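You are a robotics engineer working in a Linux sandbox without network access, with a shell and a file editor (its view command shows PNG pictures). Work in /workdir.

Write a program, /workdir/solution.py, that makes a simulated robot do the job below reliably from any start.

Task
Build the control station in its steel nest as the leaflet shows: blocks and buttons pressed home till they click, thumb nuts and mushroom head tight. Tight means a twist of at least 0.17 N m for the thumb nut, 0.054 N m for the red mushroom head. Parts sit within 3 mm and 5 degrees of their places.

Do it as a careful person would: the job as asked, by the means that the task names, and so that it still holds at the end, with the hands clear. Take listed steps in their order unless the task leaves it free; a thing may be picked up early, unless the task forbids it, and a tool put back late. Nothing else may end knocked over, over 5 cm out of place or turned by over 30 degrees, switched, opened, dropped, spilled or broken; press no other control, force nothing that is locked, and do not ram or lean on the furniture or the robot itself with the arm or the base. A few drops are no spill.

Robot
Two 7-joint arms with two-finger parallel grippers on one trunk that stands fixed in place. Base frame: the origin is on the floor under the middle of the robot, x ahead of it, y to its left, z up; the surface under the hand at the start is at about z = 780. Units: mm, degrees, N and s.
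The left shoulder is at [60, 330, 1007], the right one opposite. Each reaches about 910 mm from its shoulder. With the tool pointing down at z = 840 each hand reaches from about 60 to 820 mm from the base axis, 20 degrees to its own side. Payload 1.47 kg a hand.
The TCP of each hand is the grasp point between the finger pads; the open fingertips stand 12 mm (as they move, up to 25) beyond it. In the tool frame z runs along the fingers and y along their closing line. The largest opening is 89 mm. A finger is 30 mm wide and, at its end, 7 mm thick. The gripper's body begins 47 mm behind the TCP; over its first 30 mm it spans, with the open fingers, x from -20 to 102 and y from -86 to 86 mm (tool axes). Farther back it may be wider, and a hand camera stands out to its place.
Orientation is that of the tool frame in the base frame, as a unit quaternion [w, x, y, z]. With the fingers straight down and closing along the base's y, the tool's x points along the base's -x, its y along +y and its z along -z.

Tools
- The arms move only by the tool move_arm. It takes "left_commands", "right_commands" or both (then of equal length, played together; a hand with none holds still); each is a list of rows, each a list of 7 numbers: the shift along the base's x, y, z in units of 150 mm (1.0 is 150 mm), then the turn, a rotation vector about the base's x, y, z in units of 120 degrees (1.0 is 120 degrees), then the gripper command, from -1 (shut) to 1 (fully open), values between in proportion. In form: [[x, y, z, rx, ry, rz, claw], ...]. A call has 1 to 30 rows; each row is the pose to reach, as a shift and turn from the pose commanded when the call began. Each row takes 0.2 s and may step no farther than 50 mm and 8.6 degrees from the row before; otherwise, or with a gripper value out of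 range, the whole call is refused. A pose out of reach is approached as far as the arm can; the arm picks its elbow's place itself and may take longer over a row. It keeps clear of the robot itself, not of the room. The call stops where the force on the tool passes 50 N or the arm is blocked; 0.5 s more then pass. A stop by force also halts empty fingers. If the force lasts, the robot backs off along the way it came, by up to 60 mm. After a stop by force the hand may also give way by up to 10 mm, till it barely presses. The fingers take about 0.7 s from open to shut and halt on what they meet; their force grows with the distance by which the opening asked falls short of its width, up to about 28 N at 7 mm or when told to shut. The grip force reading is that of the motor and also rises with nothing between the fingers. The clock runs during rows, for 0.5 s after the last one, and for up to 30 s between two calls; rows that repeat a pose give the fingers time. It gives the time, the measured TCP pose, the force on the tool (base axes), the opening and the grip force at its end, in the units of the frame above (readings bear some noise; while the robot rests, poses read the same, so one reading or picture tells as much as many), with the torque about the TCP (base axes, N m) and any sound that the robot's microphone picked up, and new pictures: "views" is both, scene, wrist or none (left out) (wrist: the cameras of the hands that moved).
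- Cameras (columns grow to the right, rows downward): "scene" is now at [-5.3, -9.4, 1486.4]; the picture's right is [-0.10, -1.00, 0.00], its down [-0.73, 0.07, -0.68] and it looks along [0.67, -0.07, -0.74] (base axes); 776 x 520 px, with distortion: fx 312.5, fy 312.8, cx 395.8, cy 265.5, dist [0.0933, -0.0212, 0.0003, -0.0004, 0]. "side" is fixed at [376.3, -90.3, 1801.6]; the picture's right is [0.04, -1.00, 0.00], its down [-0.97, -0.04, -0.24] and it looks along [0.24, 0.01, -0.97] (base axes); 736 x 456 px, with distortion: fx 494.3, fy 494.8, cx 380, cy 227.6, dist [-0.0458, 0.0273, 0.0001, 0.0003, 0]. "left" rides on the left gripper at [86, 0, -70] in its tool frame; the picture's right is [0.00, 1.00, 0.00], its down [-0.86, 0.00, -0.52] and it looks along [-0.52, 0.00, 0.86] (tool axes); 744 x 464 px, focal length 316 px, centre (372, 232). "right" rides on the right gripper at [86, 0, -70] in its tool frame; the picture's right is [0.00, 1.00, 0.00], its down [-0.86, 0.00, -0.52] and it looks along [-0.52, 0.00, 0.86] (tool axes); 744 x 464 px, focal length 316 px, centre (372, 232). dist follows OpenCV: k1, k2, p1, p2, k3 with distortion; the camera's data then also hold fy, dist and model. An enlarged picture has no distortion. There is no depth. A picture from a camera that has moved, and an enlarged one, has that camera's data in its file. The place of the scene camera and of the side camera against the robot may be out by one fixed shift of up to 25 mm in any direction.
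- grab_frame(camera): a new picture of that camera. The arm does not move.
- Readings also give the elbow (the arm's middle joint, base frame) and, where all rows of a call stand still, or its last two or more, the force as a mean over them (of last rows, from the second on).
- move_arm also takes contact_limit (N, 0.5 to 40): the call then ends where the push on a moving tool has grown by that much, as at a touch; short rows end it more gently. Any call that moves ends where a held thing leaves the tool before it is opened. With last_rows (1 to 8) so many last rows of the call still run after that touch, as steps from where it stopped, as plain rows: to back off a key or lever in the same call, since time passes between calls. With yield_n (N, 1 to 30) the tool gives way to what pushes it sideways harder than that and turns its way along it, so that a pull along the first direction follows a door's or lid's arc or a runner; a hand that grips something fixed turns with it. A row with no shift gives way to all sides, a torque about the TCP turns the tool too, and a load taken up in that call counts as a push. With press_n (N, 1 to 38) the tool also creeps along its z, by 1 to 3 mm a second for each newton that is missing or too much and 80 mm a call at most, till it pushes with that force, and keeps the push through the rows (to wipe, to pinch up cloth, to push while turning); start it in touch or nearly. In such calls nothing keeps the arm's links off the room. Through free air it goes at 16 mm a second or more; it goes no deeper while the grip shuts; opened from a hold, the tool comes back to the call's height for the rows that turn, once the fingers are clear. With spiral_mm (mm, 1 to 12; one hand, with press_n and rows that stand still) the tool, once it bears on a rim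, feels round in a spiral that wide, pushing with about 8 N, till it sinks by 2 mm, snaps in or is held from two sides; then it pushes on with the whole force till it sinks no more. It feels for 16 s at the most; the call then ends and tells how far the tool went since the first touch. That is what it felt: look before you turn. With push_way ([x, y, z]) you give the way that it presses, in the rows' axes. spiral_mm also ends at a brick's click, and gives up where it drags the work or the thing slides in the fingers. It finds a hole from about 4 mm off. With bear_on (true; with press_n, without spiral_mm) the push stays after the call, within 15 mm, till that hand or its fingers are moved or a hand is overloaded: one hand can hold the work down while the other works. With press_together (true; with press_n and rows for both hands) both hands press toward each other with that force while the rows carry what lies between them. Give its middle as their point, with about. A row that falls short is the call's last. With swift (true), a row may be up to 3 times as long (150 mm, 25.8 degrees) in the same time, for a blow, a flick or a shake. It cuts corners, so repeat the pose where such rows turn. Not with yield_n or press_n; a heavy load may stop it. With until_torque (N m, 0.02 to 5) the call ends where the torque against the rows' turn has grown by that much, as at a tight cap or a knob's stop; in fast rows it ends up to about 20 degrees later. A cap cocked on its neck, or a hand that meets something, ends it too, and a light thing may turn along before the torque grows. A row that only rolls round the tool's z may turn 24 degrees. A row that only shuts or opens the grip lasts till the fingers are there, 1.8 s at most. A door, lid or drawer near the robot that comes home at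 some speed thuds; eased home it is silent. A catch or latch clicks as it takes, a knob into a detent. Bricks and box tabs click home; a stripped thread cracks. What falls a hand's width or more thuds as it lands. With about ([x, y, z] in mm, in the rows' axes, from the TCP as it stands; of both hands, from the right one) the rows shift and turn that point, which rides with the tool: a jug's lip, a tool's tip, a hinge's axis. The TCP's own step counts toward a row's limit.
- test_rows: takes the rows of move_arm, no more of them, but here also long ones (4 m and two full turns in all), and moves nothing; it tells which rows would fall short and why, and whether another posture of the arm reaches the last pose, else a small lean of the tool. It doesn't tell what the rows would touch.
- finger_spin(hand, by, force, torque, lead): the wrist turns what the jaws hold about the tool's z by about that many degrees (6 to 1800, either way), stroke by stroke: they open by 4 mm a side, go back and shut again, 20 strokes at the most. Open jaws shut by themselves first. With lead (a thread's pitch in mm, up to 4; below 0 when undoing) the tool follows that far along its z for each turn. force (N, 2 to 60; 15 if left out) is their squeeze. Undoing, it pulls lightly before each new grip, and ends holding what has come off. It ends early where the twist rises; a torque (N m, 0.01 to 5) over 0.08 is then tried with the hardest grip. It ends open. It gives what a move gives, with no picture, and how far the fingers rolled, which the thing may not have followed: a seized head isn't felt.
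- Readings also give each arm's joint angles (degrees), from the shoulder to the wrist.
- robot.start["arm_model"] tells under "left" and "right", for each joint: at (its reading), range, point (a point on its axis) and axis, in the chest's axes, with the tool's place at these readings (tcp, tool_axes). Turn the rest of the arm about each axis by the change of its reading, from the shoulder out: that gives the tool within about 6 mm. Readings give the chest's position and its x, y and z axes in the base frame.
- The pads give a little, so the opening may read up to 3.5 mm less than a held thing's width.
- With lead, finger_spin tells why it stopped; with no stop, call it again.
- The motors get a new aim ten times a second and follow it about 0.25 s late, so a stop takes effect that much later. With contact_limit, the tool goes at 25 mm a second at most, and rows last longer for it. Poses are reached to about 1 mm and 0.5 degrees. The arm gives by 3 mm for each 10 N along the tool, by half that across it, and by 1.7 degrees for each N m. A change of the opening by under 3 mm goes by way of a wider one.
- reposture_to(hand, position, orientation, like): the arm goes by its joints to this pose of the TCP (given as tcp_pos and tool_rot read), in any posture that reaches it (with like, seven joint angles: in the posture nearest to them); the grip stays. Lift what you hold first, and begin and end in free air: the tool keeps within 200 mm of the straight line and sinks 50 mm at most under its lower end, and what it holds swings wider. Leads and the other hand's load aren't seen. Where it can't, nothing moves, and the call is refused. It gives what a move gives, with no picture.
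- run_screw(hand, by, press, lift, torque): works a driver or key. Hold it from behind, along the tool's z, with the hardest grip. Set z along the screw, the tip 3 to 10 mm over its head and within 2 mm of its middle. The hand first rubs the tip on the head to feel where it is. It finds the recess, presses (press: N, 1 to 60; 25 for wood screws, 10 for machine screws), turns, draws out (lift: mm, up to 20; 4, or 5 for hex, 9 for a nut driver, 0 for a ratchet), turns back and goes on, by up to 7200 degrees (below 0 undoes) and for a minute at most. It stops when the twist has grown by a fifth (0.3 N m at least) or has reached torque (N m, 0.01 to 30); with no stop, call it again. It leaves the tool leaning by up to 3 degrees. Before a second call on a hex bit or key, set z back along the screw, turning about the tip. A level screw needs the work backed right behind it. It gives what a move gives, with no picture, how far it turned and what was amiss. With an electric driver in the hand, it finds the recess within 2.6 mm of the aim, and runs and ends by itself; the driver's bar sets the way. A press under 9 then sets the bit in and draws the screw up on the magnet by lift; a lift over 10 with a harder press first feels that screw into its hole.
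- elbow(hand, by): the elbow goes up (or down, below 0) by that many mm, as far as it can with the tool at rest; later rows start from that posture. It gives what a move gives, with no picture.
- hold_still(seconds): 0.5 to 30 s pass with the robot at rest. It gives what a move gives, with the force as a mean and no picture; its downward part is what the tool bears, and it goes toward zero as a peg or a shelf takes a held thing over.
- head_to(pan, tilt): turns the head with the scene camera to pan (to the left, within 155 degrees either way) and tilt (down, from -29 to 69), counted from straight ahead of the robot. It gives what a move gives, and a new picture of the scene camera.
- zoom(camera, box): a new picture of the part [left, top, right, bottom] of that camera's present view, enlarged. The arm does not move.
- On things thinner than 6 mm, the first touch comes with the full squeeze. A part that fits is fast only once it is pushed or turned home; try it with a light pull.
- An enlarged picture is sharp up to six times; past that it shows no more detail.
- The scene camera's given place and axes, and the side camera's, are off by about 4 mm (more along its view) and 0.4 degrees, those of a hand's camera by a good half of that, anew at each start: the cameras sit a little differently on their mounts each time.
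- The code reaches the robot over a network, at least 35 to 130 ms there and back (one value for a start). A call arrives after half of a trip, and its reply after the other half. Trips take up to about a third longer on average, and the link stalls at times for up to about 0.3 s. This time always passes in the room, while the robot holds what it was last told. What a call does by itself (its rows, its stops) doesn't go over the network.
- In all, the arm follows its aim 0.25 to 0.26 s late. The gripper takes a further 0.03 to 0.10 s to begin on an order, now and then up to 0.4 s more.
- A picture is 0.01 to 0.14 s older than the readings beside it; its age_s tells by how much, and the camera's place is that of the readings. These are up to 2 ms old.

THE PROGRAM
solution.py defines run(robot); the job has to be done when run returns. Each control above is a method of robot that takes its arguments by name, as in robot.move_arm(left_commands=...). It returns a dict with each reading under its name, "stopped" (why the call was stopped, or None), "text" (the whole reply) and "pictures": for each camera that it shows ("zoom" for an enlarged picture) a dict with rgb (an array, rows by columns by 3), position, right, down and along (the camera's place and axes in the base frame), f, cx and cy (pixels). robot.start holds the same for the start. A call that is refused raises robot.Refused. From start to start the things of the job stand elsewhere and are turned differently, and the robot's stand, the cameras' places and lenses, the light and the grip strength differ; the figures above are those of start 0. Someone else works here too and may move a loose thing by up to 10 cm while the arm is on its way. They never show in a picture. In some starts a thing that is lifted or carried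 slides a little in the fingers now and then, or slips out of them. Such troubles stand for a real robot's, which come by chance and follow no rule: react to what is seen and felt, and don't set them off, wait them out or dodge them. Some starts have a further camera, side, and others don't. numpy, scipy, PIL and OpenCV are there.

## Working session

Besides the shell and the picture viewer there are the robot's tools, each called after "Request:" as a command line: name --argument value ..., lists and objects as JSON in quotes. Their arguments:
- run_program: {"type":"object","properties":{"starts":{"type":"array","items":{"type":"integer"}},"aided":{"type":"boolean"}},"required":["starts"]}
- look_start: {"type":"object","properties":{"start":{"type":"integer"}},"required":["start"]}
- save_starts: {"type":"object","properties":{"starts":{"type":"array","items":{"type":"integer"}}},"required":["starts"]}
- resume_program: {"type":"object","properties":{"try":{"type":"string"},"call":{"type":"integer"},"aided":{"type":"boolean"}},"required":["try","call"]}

Start 0 reads:
clock: 0.0
left_tcp_pos: [387.7, 56.4, 1052.5]
left_tool_rot: [0.0, 0.0, 1.0, 0.0]
left_contact_force: [-0.4, -0.9, -0.5]
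left_wrist_torque: [0.0, 0.02, 0.0]
left_gripper_width: 89.3
left_grip_force: 0.0
left_joint angles: [34.1, -10.3, 5.2, 113.9, 1.0, 76.3, -140.9]
left_elbow: [54.7, 327.3, 1303.2]
right_tcp_pos: [388.3, -251.7, 1057.6]
right_tool_rot: [0.0, 0.0, 1.0, 0.0]
right_contact_force: [-0.7, 0.0, -0.1]
right_wrist_torque: [0.0, 0.03, 0.02]
right_gripper_width: 89.1
right_grip_force: 0.0
right_joint angles: [73.9, -42.3, -42.5, 126.6, -27.1, 87.5, -139.0]
right_elbow: [46.3, -504.1, 1247.9]
chest position: [-0.2, -0.0, 1007.0]
chest axes: [[1.0, 0.0, 0.0], [0.0, 1.0, 0.0], [0.0, 0.0, 1.0]]
head pan, tilt: [-5.5, 47.4]
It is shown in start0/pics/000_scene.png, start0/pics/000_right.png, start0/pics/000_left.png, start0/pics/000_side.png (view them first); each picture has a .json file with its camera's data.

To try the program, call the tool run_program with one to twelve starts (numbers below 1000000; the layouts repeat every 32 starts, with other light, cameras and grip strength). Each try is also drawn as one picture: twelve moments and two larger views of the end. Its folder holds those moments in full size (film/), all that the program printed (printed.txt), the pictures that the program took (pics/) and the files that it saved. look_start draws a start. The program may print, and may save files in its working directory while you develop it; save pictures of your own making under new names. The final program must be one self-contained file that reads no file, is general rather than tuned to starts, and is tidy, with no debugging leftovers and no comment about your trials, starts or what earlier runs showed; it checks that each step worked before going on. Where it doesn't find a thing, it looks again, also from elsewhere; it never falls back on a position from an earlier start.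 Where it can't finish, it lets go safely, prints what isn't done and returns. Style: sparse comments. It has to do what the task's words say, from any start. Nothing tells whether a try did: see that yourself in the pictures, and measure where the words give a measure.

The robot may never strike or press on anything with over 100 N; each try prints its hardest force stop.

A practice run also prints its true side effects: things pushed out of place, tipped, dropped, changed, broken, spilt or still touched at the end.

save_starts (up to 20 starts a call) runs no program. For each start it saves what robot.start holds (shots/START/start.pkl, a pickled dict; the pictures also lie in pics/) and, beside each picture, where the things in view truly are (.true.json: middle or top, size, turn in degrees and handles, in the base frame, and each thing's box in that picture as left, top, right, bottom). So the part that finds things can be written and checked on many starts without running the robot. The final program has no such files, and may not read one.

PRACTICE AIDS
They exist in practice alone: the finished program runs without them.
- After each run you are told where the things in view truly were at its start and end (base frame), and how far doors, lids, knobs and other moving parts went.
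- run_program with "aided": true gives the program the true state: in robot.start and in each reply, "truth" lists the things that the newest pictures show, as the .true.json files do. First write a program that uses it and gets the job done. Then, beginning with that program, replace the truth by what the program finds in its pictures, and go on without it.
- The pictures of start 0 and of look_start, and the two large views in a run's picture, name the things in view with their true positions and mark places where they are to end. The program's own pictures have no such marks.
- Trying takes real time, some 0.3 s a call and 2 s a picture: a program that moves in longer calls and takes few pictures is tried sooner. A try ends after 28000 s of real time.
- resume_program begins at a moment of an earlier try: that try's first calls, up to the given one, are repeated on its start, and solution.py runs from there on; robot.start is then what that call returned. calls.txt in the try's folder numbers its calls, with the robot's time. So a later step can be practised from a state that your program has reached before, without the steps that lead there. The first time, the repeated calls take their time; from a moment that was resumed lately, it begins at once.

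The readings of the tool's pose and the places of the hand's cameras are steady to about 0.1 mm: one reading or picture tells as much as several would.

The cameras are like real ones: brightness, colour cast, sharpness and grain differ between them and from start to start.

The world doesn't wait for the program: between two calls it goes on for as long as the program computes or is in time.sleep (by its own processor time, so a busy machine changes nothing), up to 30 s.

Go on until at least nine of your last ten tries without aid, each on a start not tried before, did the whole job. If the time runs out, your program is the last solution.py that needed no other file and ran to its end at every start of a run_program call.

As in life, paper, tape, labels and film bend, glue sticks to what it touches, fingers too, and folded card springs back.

```bash
cd /workdir; ls -laR . | head -50; cat start0/pics/*.json; nproc; python3 -c "import numpy, scipy, cv2, PIL; print(numpy.__version__, scipy.__version__, cv2.__version__, PIL.__version__)"
```

```text
.:
total 16
drwxr-xr-x  4 agent agent 4096 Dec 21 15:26 .
drwxr-xr-x 22 root  root  4096 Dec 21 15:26 ..
drwxr-xr-x  2 agent agent 4096 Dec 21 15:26 pics
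drwxr-xr-x  3 agent agent 4096 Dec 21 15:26 start0

./pics:
total 8
drwxr-xr-x 2 agent agent 4096 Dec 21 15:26 .
drwxr-xr-x 4 agent agent 4096 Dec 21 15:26 ..

./start0:
total 12
drwxr-xr-x 3 agent agent 4096 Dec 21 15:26 .
drwxr-xr-x 4 agent agent 4096 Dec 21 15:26 ..
drwxr-xr-x 2 agent agent 4096 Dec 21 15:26 pics

./start0/pics:
total 1840
drwxr-xr-x 2 agent agent   4096 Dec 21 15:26 .
drwxr-xr-x 3 agent agent   4096 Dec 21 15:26 ..
-rw-r--r-- 1 agent agent    194 Jan  1  1970 000_left.json
-rw-r--r-- 1 agent agent 410013 Jan  1  1970 000_left.png
-rw-r--r-- 1 agent agent    193 Jan  1  1970 000_right.json
-rw-r--r-- 1 agent agent 428040 Jan  1  1970 000_right.png
-rw-r--r-- 1 agent agent    274 Jan  1  1970 000_scene.json
-rw-r--r-- 1 agent agent 544440 Jan  1  1970 000_scene.png
-rw-r--r-- 1 agent agent    273 Jan  1  1970 000_side.json
-rw-r--r-- 1 agent agent 467434 Jan  1  1970 000_side.png
{"position": [302.3, 56.2, 1122.4], "right": [0.0008, 1.0, -0.0009], "down": [0.8562, -0.0002, 0.5167], "along": [0.5167, -0.0012, -0.8562], "f": 316.2, "cx": 372.0, "cy": 232.0, "age_s": 0.095}{"position": [304.2, -251.9, 1129.2], "right": [0.0011, 1.0, -0.001], "down": [0.856, -0.0005, 0.5169], "along": [0.5169, -0.0014, -0.856], "f": 316.2, "cx": 372.0, "cy": 232.0, "age_s": 0.101}{"position": [-5.3, -9.4, 1486.4], "right": [-0.0963, -0.9954, 0.0], "down": [-0.7325, 0.0709, -0.6771], "along": [0.6739, -0.0652, -0.7359], "f": 312.5, "cx": 395.8, "cy": 265.5, "fy": 312.8, "dist": [0.0933, -0.0212, 0.0003, -0.0004, 0], "model": "radial", "age_s": 0.099}{"position": [376.3, -90.3, 1801.6], "right": [0.0373, -0.9993, 0.0], "down": [-0.9704, -0.0363, -0.2387], "along": [0.2385, 0.0089, -0.9711], "f": 494.3, "cx": 380.0, "cy": 227.6, "fy": 494.8, "dist": [-0.0458, 0.0273, 0.0001,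 0.0003, 0], "model": "radial", "age_s": 0.11}2
2.3.5 1.16.1 4.12.0 12.3.0
```

View /workdir/start0/pics/000_scene.png

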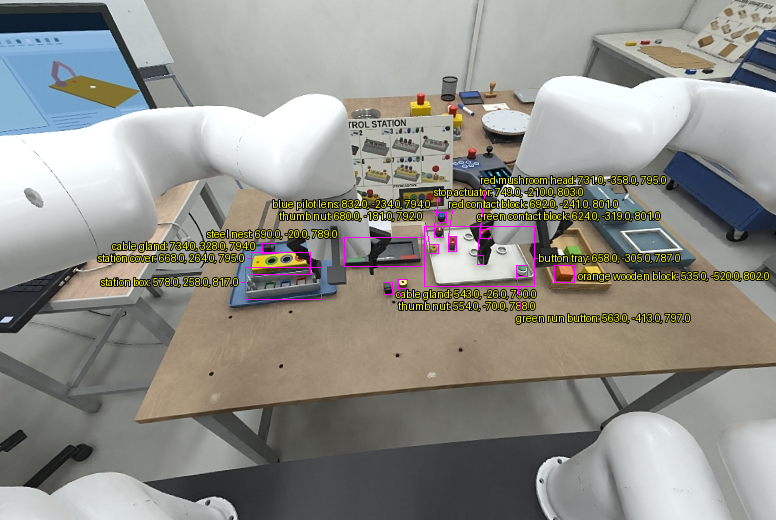

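View /workdir/start0/pics/000_right.png

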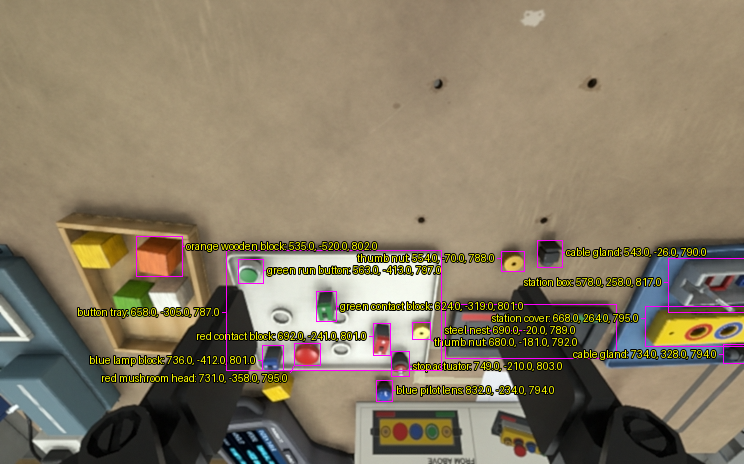

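View /workdir/start0/pics/000_left.png

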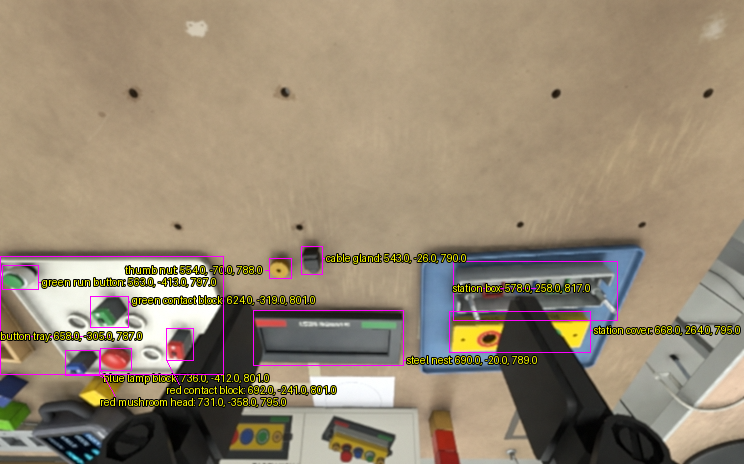

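View /workdir/start0/pics/000_side.png

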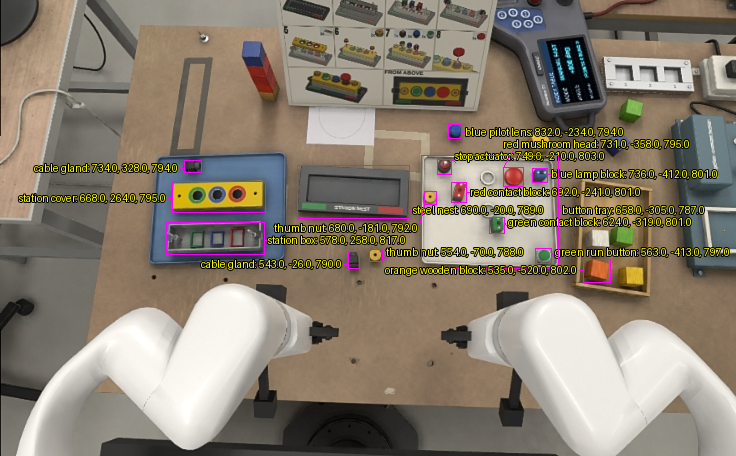

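Request:
save_starts --starts '[0,1,2,3,4,5,6,7,8,9,10,11,12,13,14,15]'

```text
shots/0: start.pkl, pics/000_scene.true.json, pics/000_right.true.json, pics/000_left.true.json, pics/000_side.true.json
shots/1: start.pkl, pics/000_scene.true.json, pics/000_right.true.json, pics/000_left.true.json, pics/000_side.true.json
shots/2: start.pkl, pics/000_scene.true.json, pics/000_right.true.json, pics/000_left.true.json, pics/000_side.true.json
shots/3: start.pkl, pics/000_scene.true.json, pics/000_right.true.json, pics/000_left.true.json, pics/000_side.true.json
shots/4: start.pkl, pics/000_scene.true.json, pics/000_right.true.json, pics/000_left.true.json, pics/000_side.true.json
shots/5: start.pkl, pics/000_scene.true.json, pics/000_right.true.json, pics/000_left.true.json, pics/000_side.true.json
shots/6: start.pkl, pics/000_scene.true.json, pics/000_right.true.json, pics/000_left.true.json, pics/000_side.true.json
shots/7: start.pkl, pics/000_scene.true.json, pics/000_right.true.json, pics/000_left.true.json, pics/000_side.true.json
shots/8: start.pkl, pics/000_scene.true.json, pics/000_right.true.json, pics/000_left.true.json, pics/000_side.true.json
shots/9: start.pkl, pics/000_scene.true.json, pics/000_right.true.json, pics/000_left.true.json, pics/000_side.true.json
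shots/10: start.pkl, pics/000_scene.true.json, pics/000_right.true.json, pics/000_left.true.json, pics/000_side.true.json
shots/11: start.pkl, pics/000_scene.true.json, pics/000_right.true.json, pics/000_left.true.json, pics/000_side.true.json
shots/12: start.pkl, pics/000_scene.true.json, pics/000_right.true.json, pics/000_left.true.json, pics/000_side.true.json
shots/13: start.pkl, pics/000_scene.true.json, pics/000_right.true.json, pics/000_left.true.json, pics/000_side.true.json
shots/14: start.pkl, pics/000_scene.true.json, pics/000_right.true.json, pics/000_left.true.json, pics/000_side.true.json
shots/15: start.pkl, pics/000_scene.true.json, pics/000_right.true.json, pics/000_left.true.json, pics/000_side.true.json
```

```bash
cd /workdir; cat > solution.py <<'E'
import numpy as np
from PIL import Image
def run(robot):
    print({k:v for k,v in robot.start.items() if k not in('pictures',)})
    print([m for m in dir(robot) if not m.startswith('_')])
    r=robot.move_arm(left_commands=[[0,i*0.3,0,0,0,0,1] for i in range(1,7)],right_commands=[[0,-i*0.15,0,0,0,0,1] for i in range(1,7)],views='both')
    print(r['text']); print(r.keys())
    r=robot.zoom(camera='scene',box=[320,105,470,215])
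    print(r['text']); print({k:v for k,v in r['pictures']['zoom'].items() if k!='rgb'}, r['pictures']['zoom']['rgb'].shape)
    r=robot.zoom(camera='side',box=[270,0,500,120])
    r=robot.zoom(camera='side',box=[150,150,290,270])
    r=robot.zoom(camera='side',box=[290,150,420,270])
    r=robot.zoom(camera='side',box=[410,120,570,280])
E
```

```text
(no output)
```

Request:
run_program --starts '[0]' --aided true

```text
start 0: the program ran to its end; ended at 3 s after 6 calls; force stops 0; side effects: none; picture: runs/002_start0/film.png
truly, at the start (base frame, mm): steel nest middle [690.0, -20.0, 789.0], turned -91.0 degrees; station box middle [578.0, 258.0, 817.0], turned -86.0 degrees; cable gland middle [734.0, 328.0, 794.0], turned -86.0 degrees; cable gland middle [543.0, -26.0, 790.0], turned 5.0 degrees; station cover middle [668.0, 264.0, 795.0], turned -86.0 degrees; green contact block middle [624.0, -319.0, 801.0], turned -85.0 degrees; blue lamp block middle [736.0, -412.0, 801.0], turned -179.0 degrees; red contact block middle [692.0, -241.0, 801.0], turned 78.0 degrees; thumb nut middle [680.0, -181.0, 792.0], turned 32.0 degrees; thumb nut middle [554.0, -70.0, 788.0], turned -83.0 degrees; green run button middle [563.0, -413.0, 797.0], turned 159.0 degrees; blue pilot lens middle [832.0, -234.0, 794.0], turned 57.0 degrees; stop actuator middle [749.0, -210.0, 803.0], turned -109.0 degrees; red mushroom head middle [731.0, -358.0, 795.0], turned 179.0 degrees; button tray middle [658.0, -305.0, 787.0], turned -90.0 degrees; orange wooden block middle [535.0, -520.0, 802.0], turned -14.0 degrees
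truly, at the end (base frame, mm): steel nest middle [690.0, -20.0, 789.0], turned -91.0 degrees; station box middle [578.0, 258.0, 817.0], turned -86.0 degrees; cable gland middle [734.0, 328.0, 794.0], turned -86.0 degrees; cable gland middle [543.0, -26.0, 790.0], turned 5.0 degrees; station cover middle [668.0, 264.0, 795.0], turned -86.0 degrees; green contact block middle [624.0, -319.0, 801.0], turned -85.0 degrees; blue lamp block middle [736.0, -412.0, 801.0], turned -179.0 degrees; red contact block middle [692.0, -241.0, 801.0], turned 78.0 degrees; thumb nut middle [680.0, -181.0, 792.0], turned 32.0 degrees; thumb nut middle [554.0, -70.0, 788.0], turned -83.0 degrees; green run button middle [563.0, -413.0, 797.0], turned 159.0 degrees; blue pilot lens middle [832.0, -234.0, 794.0], turned 57.0 degrees; stop actuator middle [749.0, -210.0, 803.0], turned -109.0 degrees; red mushroom head middle [731.0, -358.0, 795.0], turned 179.0 degrees; orange wooden block middle [535.0, -520.0, 802.0], turned -14.0 degrees; yellow wooden block middle [525.0, -589.0, 802.0], turned -3.0 degrees
, [-0.0002, 1.0, -0.0002], [0.0005, -0.0002, -1.0]]}, 'right': {'at': [73.9, -42.26, -42.46, 126.58, -27.07, 87.54, -138.95], 'range': [[-175.0, 175.0], [-116.0, 118.0], [-175.0, 175.0], [-3.0, 181.0], [-175.0, 175.0], [-95.0, 178.0], [-175.0, 175.0]], 'point': [[60.0, -330.0, 0.0], [60.0, -330.0, 0.0], [5.4, -519.3, 216.9], [47.4, -501.6, 242.9], [330.8, -301.5, 297.3], [330.8, -301.5, 297.3], [388.2, -251.7, 200.3]], 'axis': [[0.0, 0.0, 1.0], [-0.9608, 0.2773, 0.0], [-0.1865, -0.6461, 0.7401], [-0.5703, 0.6846, 0.454], [0.7536, 0.656, -0.0426], [-0.6566, 0.7542, -0.0008], [0.0008, -0.0004, -1.0]], 'slides': [False, False, False, False, False, False, False], 'tcp': [388.3, -251.7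, 50.5], 'tool_axes': [[-1.0, 0.0001, -0.0008], [0.0001, 1.0, -0.0004], [0.0008, -0.0004, -1.0]]}}}
['Refused', 'start']
clock: 2.8
left_tcp_pos: [388.7, 325.6, 1051.9]
left_tool_rot: [0.0, 0.0, 1.0, 0.0]
left_contact_force: [-0.7, 0.6, 0.6]
left_wrist_torque: [-0.01, 0.03, 0.0]
left_gripper_width: 89.3
left_grip_force: 0.1
left_joint angles: [22.4, -31.0, -16.6, 130.3, -8.6, 79.8, -170.4]
left_elbow: [-34.3, 383.1, 1284.5]
right_tcp_pos: [387.7, -386.8, 1057.5]
right_tool_rot: [0.0, 0.0, 1.0, 0.0]
right_contact_force: [1.0, 0.2, -0.1]
right_wrist_torque: [0.04, -0.02, -0.04]
right_gripper_width: 89.1
right_grip_force: 0.0
right_joint angles: [64.3, -53.1, -47.0, 126.0, -36.0, 95.0, -152.2]
right_elbow: [1.8, -539.0, 1211.8]
left joints allow a turn about the tool's z of: [70.0, -360.0]
right joints allow a turn about the tool's z of: [360.0, -60.0]
chest position: [-0.2, -0.0, 1007.0]
chest axes: [[1.0, 0.0, 0.0], [0.0, 1.0, 0.0], [0.0, 0.0, 1.0]]
head pan, tilt: [-5.5, 47.4]
dict_keys(['stopped', 'text', 'clock', 'left_tcp_pos', 'left_tool_rot', 'left_contact_force', 'left_wrist_torque', 'left_gripper_width', 'left_grip_force', 'left_joint angles', 'left_elbow', 'right_tcp_pos', 'right_tool_rot', 'right_contact_force', 'right_wrist_torque', 'right_gripper_width', 'right_grip_force', 'right_joint angles', 'right_elbow', "left joints allow a turn about the tool's z of", "right joints allow a turn about the tool's z of", 'chest position', 'chest axes', 'head pan, tilt', 'truth', 'pictures'])
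4.86 times; it has an f, cx and cy of its own
{'position': array([  -5.4,   -9.4, 1486.4]), 'right': array([-0.0963, -0.9954,  0.    ]), 'down': array([-0.7325,  0.0709, -0.6771]), 'along': array([ 0.674 , -0.0652, -0.7359]), 'f': 1519.5, 'cx': 391.7, 'cy': 763.0, 'age_s': 0.109} (519, 776, 3)
```

```bash
cd /workdir; ls -R runs/002_start0; cat runs/002_start0/printed.txt | head -c 9000; cat shots/0/pics/000_side.true.json
```

```text
runs/002_start0:
calls.txt
film
film.png
pics
printed.txt
solution.py

runs/002_start0/film:
00_0s.png
01_0s.png
02_0s.png
03_3s.png
04_3s.png
05_3s.png
06_3s.png
07_3s.png
08_3s.png
09_3s.png
10_3s.png
11_3s.png

runs/002_start0/pics:
000_left.json
000_left.png
000_right.json
000_right.png
000_scene.json
000_scene.png
000_side.json
000_side.png
001_left.json
001_left.png
001_right.json
001_right.png
001_scene.json
001_scene.png
002_zoom.json
002_zoom.png
003_zoom.json
003_zoom.png
004_zoom.json
004_zoom.png
005_zoom.json
005_zoom.png
006_zoom.json
006_zoom.png
{'stopped': None, 'text': 'clock: 0.0\nleft_tcp_pos: [387.7, 56.4, 1052.5]\nleft_tool_rot: [0.0, 0.0, 1.0, 0.0]\nleft_contact_force: [-0.4, -0.9, -0.5]\nleft_wrist_torque: [0.0, 0.02, 0.0]\nleft_gripper_width: 89.3\nleft_grip_force: 0.0\nleft_joint angles: [34.1, -10.3, 5.2, 113.9, 1.0, 76.3, -140.9]\nleft_elbow: [54.7, 327.3, 1303.2]\nright_tcp_pos: [388.3, -251.7, 1057.6]\nright_tool_rot: [0.0, 0.0, 1.0, 0.0]\nright_contact_force: [-0.7, 0.0, -0.1]\nright_wrist_torque: [0.0, 0.03, 0.02]\nright_gripper_width: 89.1\nright_grip_force: 0.0\nright_joint angles: [73.9, -42.3, -42.5, 126.6, -27.1, 87.5, -139.0]\nright_elbow: [46.3, -504.1, 1247.9]\nchest position: [-0.2, -0.0, 1007.0]\nchest axes: [[1.0, 0.0, 0.0], [0.0, 1.0, 0.0], [0.0, 0.0, 1.0]]\nhead pan, tilt: [-5.5, 47.4]', 'clock':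 0.0, 'left_tcp_pos': [387.7, 56.4, 1052.5], 'left_tool_rot': [0.0, 0.0, 1.0, 0.0], 'left_contact_force': [-0.4, -0.9, -0.5], 'left_wrist_torque': [0.0, 0.02, 0.0], 'left_gripper_width': 89.3, 'left_grip_force': 0.0, 'left_joint angles': [34.1, -10.3, 5.2, 113.9, 1.0, 76.3, -140.9], 'left_elbow': [54.7, 327.3, 1303.2], 'right_tcp_pos': [388.3, -251.7, 1057.6], 'right_tool_rot': [0.0, 0.0, 1.0, 0.0], 'right_contact_force': [-0.7, 0.0, -0.1], 'right_wrist_torque': [0.0, 0.03, 0.02], 'right_gripper_width': 89.1, 'right_grip_force': 0.0, 'right_joint angles': [73.9, -42.3, -42.5, 126.6, -27.1, 87.5, -139.0], 'right_elbow': [46.3, -504.1, 1247.9], 'chest position': [-0.2, -0.0, 1007.0], 'chest axes': [[1.0, 0.0, 0.0], [0.0, 1.0, 0.0], [0.0, 0.0, 1.0]], 'head pan, tilt': [-5.5, 47.4], 'truth': [{'name': 'steel nest', 'centre': [690.0, -20.0, 789.0], 'size': [230.0, 100.0, 18.0], 'yaw': -91.0, 'tilt': 0, 'foot_top_z': [780.0, 798.0]}, {'name': 'station box', 'centre': [578.0, 258.0, 817.0], 'size': [190.0, 56.0, 66.0], 'yaw': -86.0, 'tilt': 0, 'foot_top_z': [784.0, 850.0]}, {'name': 'cable gland', 'centre': [734.0, 328.0, 794.0], 'size': [32.0, 20.0, 20.0], 'yaw': -86.0, 'tilt': 0, 'foot_top_z': [784.0, 804.0]}, {'name': 'cable gland', 'centre': [543.0, -26.0, 790.0], 'size': [32.0, 20.0, 20.0], 'yaw': 5.0, 'tilt': 0, 'foot_top_z': [780.0, 800.0]}, {'name': 'station cover', 'centre': [668.0, 264.0, 795.0], 'size': [190.0, 56.0, 22.0], 'yaw': -86.0, 'tilt': 0, 'foot_top_z': [784.0, 806.0]}, {'name': 'green contact block', 'centre': [624.0, -319.0, 801.0], 'size': [20.0, 27.0, 35.0], 'yaw': -85.0, 'tilt': 0, 'foot_top_z': [784.0, 819.0]}, {'name': 'blue lamp block', 'centre': [736.0, -412.0, 801.0], 'size': [20.0, 22.0, 35.0], 'yaw': -179.0, 'tilt': 0, 'foot_top_z': [784.0, 819.0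]}, {'name': 'red contact block', 'centre': [692.0, -241.0, 801.0], 'size': [20.0, 32.0, 35.0], 'yaw': 78.0, 'tilt': 0, 'foot_top_z': [784.0, 819.0]}, {'name': 'thumb nut', 'centre': [680.0, -181.0, 792.0], 'size': [25.0, 24.0, 16.0], 'yaw': 32.0, 'tilt': 0, 'foot_top_z': [784.0, 800.0]}, {'name': 'thumb nut', 'centre': [554.0, -70.0, 788.0], 'size': [25.0, 24.0, 16.0], 'yaw': -83.0, 'tilt': 0, 'foot_top_z': [780.0, 796.0]}, {'name': 'green run button', 'centre': [563.0, -413.0, 797.0], 'size': [29.0, 29.0, 26.0], 'yaw': 159.0, 'tilt': 0, 'foot_top_z': [784.0, 810.0]}, {'name': 'blue pilot lens', 'centre': [832.0, -234.0, 794.0], 'size': [29.0, 29.0, 29.0], 'yaw': 57.0, 'tilt': 0, 'foot_top_z': [780.0, 809.0]}, {'name': 'stop actuator', 'centre': [749.0, -210.0, 803.0], 'size': [29.0, 29.0, 38.0], 'yaw': -109.0, 'tilt': 0, 'foot_top_z': [784.0, 822.0]}, {'name': 'red mushroom head', 'centre': [731.0, -358.0, 795.0], 'size': [40.0, 40.0, 22.0], 'yaw': 179.0, 'tilt': 0, 'foot_top_z': [784.0, 806.0]}, {'name': 'button tray', 'centre': [658.0, -305.0, 787.0], 'size': [280.0, 235.0, 14.0], 'yaw': -90.0, 'tilt': 0, 'foot_top_z': [780.0, 794.0]}, {'name': 'orange wooden block', 'centre': [535.0, -520.0, 802.0], 'size': [35.0, 35.0, 35.0], 'yaw': -14.0, 'tilt': 0, 'foot_top_z': [785.0, 820.0]}], 'arm_model': {'left': {'at': [34.13, -10.27, 5.24, 113.85, 0.95, 76.35, -140.92], 'range': [[-175.0, 175.0], [-116.0, 118.0], [-175.0, 175.0], [-3.0, 181.0], [-175.0, 175.0], [-95.0, 178.0], [-175.0, 175.0]], 'point': [[60.0, 330.0, 0.0], [60.0, 330.0, 0.0], [16.8, 359.3, 288.3], [56.7, 326.5, 297.6], [328.5, 104.2, 292.3], [328.5, 104.2, 292.3], [387.5, 56.3, 195.3]], 'axis': [[0.0, 0.0, -1.0], [0.5611, 0.8278, 0.0], [0.1476, -0.1, -0.984], [0.6332, 0.7738, 0.0163], [-0.7546, 0.6125, 0.2356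], [0.6302, 0.7764, 0.0001], [-0.0005, 0.0002, 1.0]], 'slides': [False, False, False, False, False, False, False], 'tcp': [387.6, 56.2, 45.5], 'tool_axes': [[-1.0, -0.0002, -0.0005], [-0.0002, 1.0, -0.0002], [0.0005, -0.0002, -1.0]]}, 'right': {'at': [73.9, -42.26, -42.46, 126.58, -27.07, 87.54, -138.95], 'range': [[-175.0, 175.0], [-116.0, 118.0], [-175.0, 175.0], [-3.0, 181.0], [-175.0, 175.0], [-95.0, 178.0], [-175.0, 175.0]], 'point': [[60.0, -330.0, 0.0], [60.0, -330.0, 0.0], [5.4, -519.3, 216.9], [47.4, -501.6, 242.9], [330.8, -301.5, 297.3], [330.8, -301.5, 297.3], [388.2, -251.7, 200.3]], 'axis': [[0.0, 0.0, 1.0], [-0.9608, 0.2773, 0.0], [-0.1865, -0.6461, 0.7401], [-0.5703, 0.6846, 0.454], [0.7536, 0.656, -0.0426], [-0.6566, 0.7542, -0.0008], [0.0008, -0.0004, -1.0]], 'slides': [False, False, False, False, False, False, False], 'tcp': [388.3, -251.7, 50.5], 'tool_axes': [[-1.0, 0.0001, -0.0008], [0.0001, 1.0, -0.0004], [0.0008, -0.0004, -1.0]]}}}
['Refused', 'start']
clock: 2.8
left_tcp_pos: [388.7, 325.6, 1051.9]
left_tool_rot: [0.0, 0.0, 1.0, 0.0]
left_contact_force: [-0.7, 0.6, 0.6]
left_wrist_torque: [-0.01, 0.03, 0.0]
left_gripper_width: 89.3
left_grip_force: 0.1
left_joint angles: [22.4, -31.0, -16.6, 130.3, -8.6, 79.8, -170.4]
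left_elbow: [-34.3, 383.1, 1284.5]
right_tcp_pos: [387.7, -386.8, 1057.5]
right_tool_rot: [0.0, 0.0, 1.0, 0.0]
right_contact_force: [1.0, 0.2, -0.1]
right_wrist_torque: [0.04, -0.02, -0.04]
right_gripper_width: 89.1
right_grip_force: 0.0
right_joint angles: [64.3, -53.1, -47.0, 126.0, -36.0, 95.0, -152.2]
right_elbow: [1.8, -539.0, 1211.8]
left joints allow a turn about the tool's z of: [70.0, -360.0]
right joints allow a turn about the tool's z of: [360.0, -60.0]
chest position: [-0.2, -0.0, 1007.0]
chest axes: [[1.0, 0.0, 0.0], [0.0, 1.0, 0.0], [0.0, 0.0, 1.0]]
head pan, tilt: [-5.5, 47.4]
dict_keys(['stopped', 'text', 'clock', 'left_tcp_pos', 'left_tool_rot', 'left_contact_force', 'left_wrist_torque', 'left_gripper_width', 'left_grip_force', 'left_joint angles', 'left_elbow', 'right_tcp_pos', 'right_tool_rot', 'right_contact_force', 'right_wrist_torque', 'right_gripper_width', 'right_grip_force', 'right_joint angles', 'right_elbow', "left joints allow a turn about the tool's z of", "right joints allow a turn about the tool's z of", 'chest position', 'chest axes', 'head pan, tilt', 'truth', 'pictures'])
4.86 times; it has an f, cx and cy of its own
{'position': array([  -5.4,   -9.4, 1486.4]), 'right': array([-0.0963, -0.9954,  0.    ]), 'down': array([-0.7325,  0.0709, -0.6771]), 'along': array([ 0.674 , -0.0652, -0.7359]), 'f': 1519.5, 'cx': 391.7, 'cy': 763.0, 'age_s': 0.109} (519, 776, 3)
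{"time_s": 0.0, "things": [{"name": "steel nest", "centre": [690.0, -20.0, 789.0], "size": [230.0, 100.0, 18.0], "yaw": -91.0, "tilt": 0, "foot_top_z": [780.0, 798.0], "box": [297, 165, 409, 218]}, {"name": "station box", "centre": [578.0, 258.0, 817.0], "size": [190.0, 56.0, 66.0], "yaw": -86.0, "tilt": 0, "foot_top_z": [784.0, 850.0], "box": [166, 222, 264, 254]}, {"name": "cable gland", "centre": [734.0, 328.0, 794.0], "size": [32.0, 20.0, 20.0], "yaw": -86.0, "tilt": 0, "foot_top_z": [784.0, 804.0], "box": [184, 160, 201, 172]}, {"name": "cable gland", "centre": [543.0, -26.0, 790.0], "size": [32.0, 20.0, 20.0], "yaw": 5.0, "tilt": 0, "foot_top_z": [780.0, 800.0], "box": [348, 251, 359, 268]}, {"name": "station cover", "centre": [668.0, 264.0, 795.0], "size": [190.0, 56.0, 22.0], "yaw": -86.0, "tilt": 0, "foot_top_z": [784.0, 806.0], "box": [172, 181, 265, 212]}, {"name": "green contact block", "centre": [624.0, -319.0, 801.0], "size": [20.0, 27.0, 35.0], "yaw": -85.0, "tilt": 0, "foot_top_z": [784.0, 819.0], "box": [489, 217, 504, 233]}, {"name": "blue lamp block", "centre": [736.0, -412.0, 801.0], "size": [20.0, 22.0, 35.0], "yaw": -179.0, "tilt": 0, "foot_top_z": [784.0, 819.0], "box": [532, 168, 547, 182]}, {"name": "red contact block", "centre": [692.0, -241.0, 801.0], "size": [20.0, 32.0, 35.0], "yaw": 78.0, "tilt": 0, "foot_top_z": [784.0, 819.0], "box": [451, 182, 466, 202]}, {"name": "thumb nut", "centre": [680.0, -181.0, 792.0], "size": [25.0, 24.0, 16.0], "yaw": 32.0, "tilt": 0, "foot_top_z": [784.0, 800.0], "box": [424, 191, 436, 204]}, {"name": "thumb nut", "centre": [554.0, -70.0, 788.0], "size": [25.0, 24.0, 16.0], "yaw": -83.0, "tilt": 0, "foot_top_z": [780.0, 796.0], "box": [369, 249, 382, 261]}, {"name": "green run button", "centre": [563.0, -413.0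, 797.0], "size": [29.0, 29.0, 26.0], "yaw": 159.0, "tilt": 0, "foot_top_z": [784.0, 810.0], "box": [535, 248, 551, 263]}, {"name": "blue pilot lens", "centre": [832.0, -234.0, 794.0], "size": [29.0, 29.0, 29.0], "yaw": 57.0, "tilt": 0, "foot_top_z": [780.0, 809.0], "box": [448, 124, 461, 138]}, {"name": "stop actuator", "centre": [749.0, -210.0, 803.0], "size": [29.0, 29.0, 38.0], "yaw": -109.0, "tilt": 0, "foot_top_z": [784.0, 822.0], "box": [437, 159, 451, 174]}, {"name": "red mushroom head", "centre": [731.0, -358.0, 795.0], "size": [40.0, 40.0, 22.0], "yaw": 179.0, "tilt": 0, "foot_top_z": [784.0, 806.0], "box": [503, 167, 523, 186]}, {"name": "button tray", "centre": [658.0, -305.0, 787.0], "size": [280.0, 235.0, 14.0], "yaw": -90.0, "tilt": 0, "foot_top_z": [780.0, 794.0], "box": [421, 155, 558, 268]}, {"name": "orange wooden block", "centre": [535.0, -520.0, 802.0], "size": [35.0, 35.0, 35.0], "yaw": -14.0, "tilt": 0, "foot_top_z": [785.0, 820.0], "box": [583, 259, 610, 282]}]}
```

View /workdir/runs/002_start0/pics/002_zoom.png

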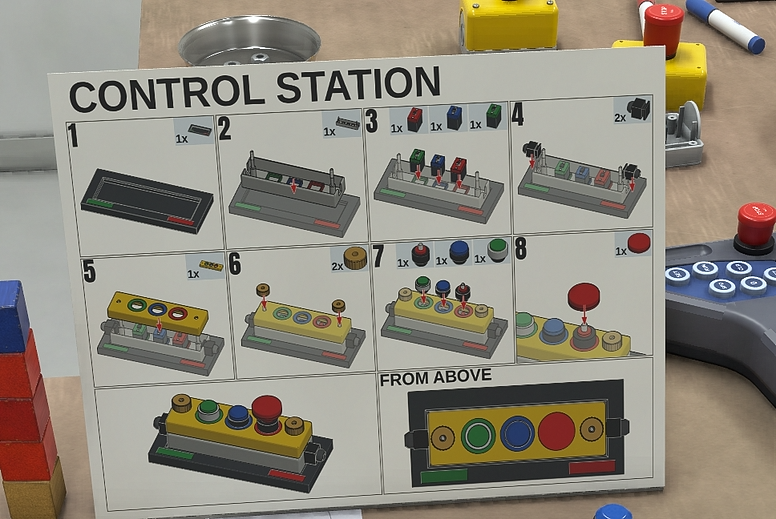

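View /workdir/runs/002_start0/pics/004_zoom.png

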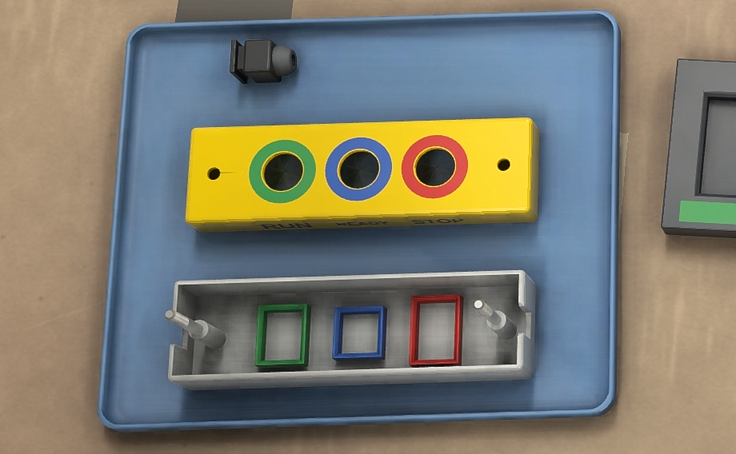

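View /workdir/runs/002_start0/pics/005_zoom.png

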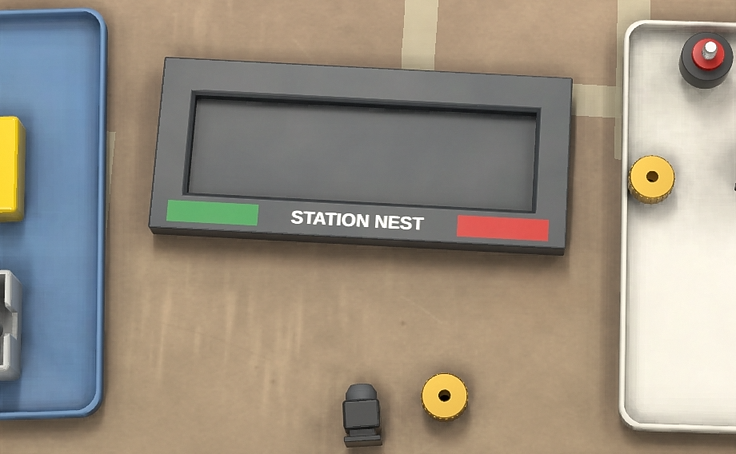

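View /workdir/runs/002_start0/pics/006_zoom.png

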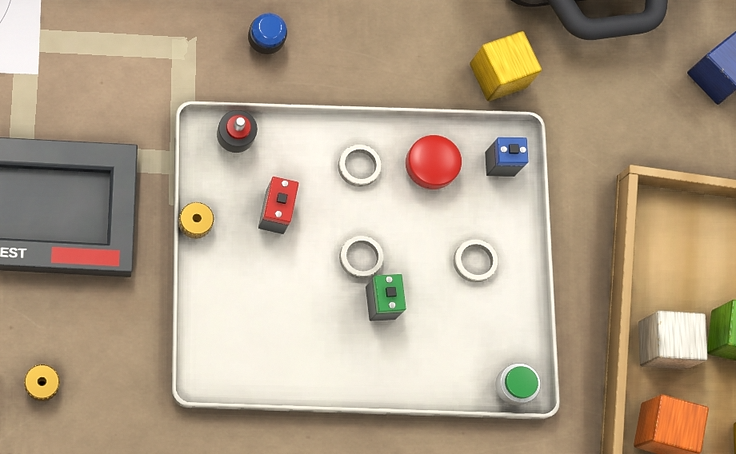

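```bash
cd /workdir; cat > /tmp/a.py <<'E'
import pickle,numpy as np,json,glob,cv2
for s in range(16):
    st=pickle.load(open(f'shots/{s}/start.pkl','rb'))
    print(s,list(st['pictures']),st['left_tcp_pos'],st['right_tcp_pos'],st['chest position'],st['head pan, tilt'], st['pictures']['scene']['position'],st['pictures']['scene']['f'],st['pictures']['left']['f'],st['pictures']['left']['rgb'].shape, 'dist' in st['pictures']['left'])
    T={}
    for f in glob.glob(f'shots/{s}/pics/*.true.json'):
        for t in json.load(open(f))['things']:
            T[(t['name'],tuple(t['centre']))]=t
    for k,t in sorted(T.items()):
        if 'wooden' in t['name']: continue
        print('    ',t['name'],t['centre'],t['size'],t['yaw'],t['tilt'])
ims=[cv2.imread(f'shots/{s}/pics/000_side.png') for s in range(16)]
for j in range(4):
    cv2.imwrite(f'/tmp/m{j}.png',np.vstack([np.hstack(ims[j*4+i*2:j*4+i*2+2]) for i in range(2)]))
E
python3 /tmp/a.py > /tmp/a.txt; grep -v '^   ' /tmp/a.txt; sed -n 17,70p /tmp/a.txt
```

```text
0 ['scene', 'right', 'left', 'side'] [387.7, 56.4, 1052.5] [388.3, -251.7, 1057.6] [-0.2, -0.0, 1007.0] [-5.5, 47.4] [  -5.3   -9.4 1486.4] 312.5 316.2 (464, 744, 3) False
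1 ['scene', 'right', 'left', 'side'] [442.4, 135.9, 1024.6] [410.6, -213.5, 1073.1] [-0.1, 0.0, 1007.3] [-0.8, 49.8] [-8.0000e+00 -1.4000e+00  1.4823e+03] 364.8 316.2 (464, 744, 3) False
2 ['scene', 'right', 'left', 'side'] [364.9, 142.2, 1100.4] [388.7, -251.4, 1095.1] [0.0, -0.0, 1007.0] [-3.8, 51.0] [  -9.7   -6.1 1480.3] 313.5 316.2 (464, 744, 3) False
3 ['scene', 'right', 'left', 'side'] [406.7, 220.9, 1086.7] [365.6, -140.7, 1099.8] [-0.0, -0.1, 1006.8] [9.5, 50.5] [ -10.1   15.3 1481.2] 345.5 316.2 (464, 744, 3) False
4 ['scene', 'right', 'left', 'side'] [376.6, 107.5, 1084.9] [398.3, -235.4, 1043.5] [-0.1, 0.0, 1006.9] [0.6, 51.3] [-9.8000e+00  1.0000e+00  1.4799e+03] 365.7 316.2 (464, 744, 3) False
5 ['scene', 'right', 'left', 'side'] [389.3, 41.9, 1100.8] [415.0, -346.5, 1055.1] [-0.0, 0.1, 1007.0] [-2.9, 47.0] [  -4.6   -5.  1487. ] 339.6 316.2 (464, 744, 3) False
6 ['scene', 'right', 'left', 'side'] [416.8, 201.1, 1053.0] [420.7, -192.9, 1023.7] [0.1, 0.1, 1006.8] [7.7, 51.1] [ -10.4   12.5 1480.3] 310.7 316.2 (464, 744, 3) False
7 ['scene', 'right', 'left', 'side'] [389.5, 249.7, 1070.9] [374.4, -114.5, 1072.9] [0.1, -0.0, 1007.2] [14.5, 49.2] [ -10.2   23.8 1483.3] 304.9 316.2 (464, 744, 3) False
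8 ['scene', 'right', 'left', 'side'] [398.2, 235.9, 1093.8] [382.5, -84.0, 1100.5] [-0.1, 0.1, 1006.9] [19.2, 50.6] [ -14.1   30.7 1481.1] 343.0 316.2 (464, 744, 3) False
9 ['scene', 'right', 'left', 'side'] [401.5, 230.2, 1067.1] [382.2, -84.6, 1115.3] [0.2, 0.1, 1007.0] [9.9, 50.8] [ -10.6   15.9 1480.7] 279.5 316.2 (464, 744, 3) False
10 ['scene', 'right', 'left', 'side'] [352.9, 169.7, 1122.3] [475.7, -636.1, 1028.4] [0.0, 0.1, 1007.2] [6.1, 48.0] [  -6.2   10.3 1485.3] 341.3 316.2 (464, 744, 3) False
1 ['scene', 'right', 'left', 'side'] [442.4, 135.9, 1024.6] [410.6, -213.5, 1073.1] [-0.1, 0.0, 1007.3] [-0.8, 49.8] [-8.0000e+00 -1.4000e+00  1.4823e+03] 364.8 316.2 (464, 744, 3) False
     blue lamp block [536.0, -375.0, 801.0] [20.0, 22.0, 35.0] -11.0 0
     blue pilot lens [695.0, -132.0, 794.0] [29.0, 29.0, 29.0] 98.0 0
     button tray [558.0, -255.0, 787.0] [280.0, 235.0, 14.0] -90.0 0
     cable gland [562.0, 439.0, 794.0] [32.0, 20.0, 20.0] -11.0 0
     cable gland [724.0, 200.0, 790.0] [32.0, 20.0, 20.0] -2.0 0
     green contact block [468.0, -43.0, 797.0] [20.0, 27.0, 35.0] 162.0 0
     green run button [512.0, -202.0, 797.0] [29.0, 29.0, 26.0] 0.0 0
     housing tray [558.0, 315.0, 787.0] [280.0, 235.0, 14.0] -90.0 0
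     red contact block [747.0, -40.0, 797.0] [20.0, 32.0, 35.0] 133.0 0
     red mushroom head [621.0, -373.0, 796.0] [40.0, 40.0, 22.0] -123.0 4
     station box [490.0, 315.0, 817.0] [190.0, 56.0, 66.0] -90.0 0
     station cover [580.0, 315.0, 795.0] [190.0, 56.0, 22.0] -90.0 0
     steel nest [572.0, 29.0, 789.0] [230.0, 100.0, 18.0] -88.0 0
     stop actuator [655.0, -277.0, 803.0] [29.0, 29.0, 38.0] -9.0 0
     thumb nut [473.0, 11.0, 788.0] [25.0, 24.0, 16.0] 26.0 0
     thumb nut [730.0, -190.0, 788.0] [25.0, 24.0, 16.0] 46.0 0
2 ['scene', 'right', 'left', 'side'] [364.9, 142.2, 1100.4] [388.7, -251.4, 1095.1] [0.0, -0.0, 1007.0] [-3.8, 51.0] [  -9.7   -6.1 1480.3] 313.5 316.2 (464, 744, 3) False
     blue lamp block [609.0, -260.0, 801.0] [20.0, 22.0, 35.0] 30.0 0
     blue pilot lens [525.0, -233.0, 798.0] [29.0, 29.0, 29.0] 153.0 0
     button tray [608.0, -305.0, 787.0] [280.0, 235.0, 14.0] -90.0 0
     cable gland [685.0, 227.0, 794.0] [32.0, 20.0, 20.0] -61.0 0
     cable gland [716.0, 67.0, 790.0] [32.0, 20.0, 20.0] -53.0 0
     green contact block [646.0, -83.0, 797.0] [20.0, 27.0, 35.0] 147.0 0
     green run button [532.0, -285.0, 797.0] [29.0, 29.0, 26.0] 11.0 0
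     red contact block [703.0, -10.0, 797.0] [20.0, 32.0, 35.0] -4.0 0
     red mushroom head [662.0, -413.0, 795.0] [40.0, 40.0, 22.0] 106.0 0
     station box [535.0, 257.0, 817.0] [190.0, 56.0, 66.0] -91.0 0
     station cover [625.0, 255.0, 795.0] [190.0, 56.0, 22.0] -91.0 0
     steel nest [483.0, 15.0, 789.0] [230.0, 100.0, 18.0] -174.0 0
     stop actuator [784.0, -90.0, 799.0] [29.0, 29.0, 38.0] -156.0 0
     thumb nut [660.0, -181.0, 792.0] [25.0, 24.0, 16.0] 35.0 0
     thumb nut [731.0, -112.0, 788.0] [25.0, 24.0, 16.0] -31.0 0
3 ['scene', 'right', 'left', 'side'] [406.7, 220.9, 1086.7] [365.6, -140.7, 1099.8] [-0.0, -0.1, 1006.8] [9.5, 50.5] [ -10.1   15.3 1481.2] 345.5 316.2 (464, 744, 3) False
     blue lamp block [464.0, -263.0, 801.0] [20.0, 22.0, 35.0] 64.0 0
     blue pilot lens [715.0, -6.0, 794.0] [29.0, 29.0, 29.0] 30.0 0
     button tray [558.0, -155.0, 787.0] [280.0, 235.0, 14.0] -90.0 0
     cable gland [413.0, 425.0, 790.0] [32.0, 20.0, 20.0] -149.0 0
     cable gland [640.0, 301.0, 794.0] [32.0, 20.0, 20.0] -163.0 0
     green contact block [516.0, -45.0, 801.0] [20.0, 27.0, 35.0] -164.0 0
     green run button [661.0, -107.0, 797.0] [29.0, 29.0, 26.0] -18.0 0
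     housing tray [558.0, 415.0, 787.0] [280.0, 235.0, 14.0] -90.0 0
     red contact block [478.0, 47.0, 797.0] [20.0, 32.0, 35.0] 141.0 0
     red mushroom head [494.0, -168.0, 795.0] [40.0, 40.0, 22.0] -166.0 0
     station box [518.0, 435.0, 817.0] [190.0, 56.0, 66.0] 104.0 0
     station cover [719.0, 202.0, 791.0] [190.0, 56.0, 22.0] 92.0 0
     steel nest [575.0, 133.0, 789.0] [230.0, 100.0, 18.0] -94.0 0
     stop actuator [608.0, -176.0, 803.0] [29.0, 29.0, 38.0] 167.0 0
     thumb nut [447.0, 191.0, 788.0] [25.0, 24.0, 16.0] 16.0 0
     thumb nut [732.0, -105.0, 788.0] [25.0, 24.0, 16.0] 164.0 0
4 ['scene', 'right', 'left', 'side'] [376.6, 107.5, 1084.9] [398.3, -235.4, 1043.5] [-0.1, 0.0, 1006.9] [0.6, 51.3] [-9.8000e+00  1.0000e+00  1.4799e+03] 365.7 316.2 (464, 744, 3) False
     blue lamp block [642.0, -332.0, 801.0] [20.0, 22.0, 35.0] -44.0 0
     blue pilot lens [716.0, -10.0, 795.0] [29.0, 29.0, 29.0] -101.0 1
     button tray [558.0, -255.0, 787.0] [280.0, 235.0, 14.0] -90.0 0Traceback (most recent call last):
  File "/tmp/a.py", line 11, in <module>
    print('    ',t['name'],t['centre'],t['size'],t['yaw'],t['tilt'])
                                       ~^^^^^^^^
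KeyError: 'size'
```

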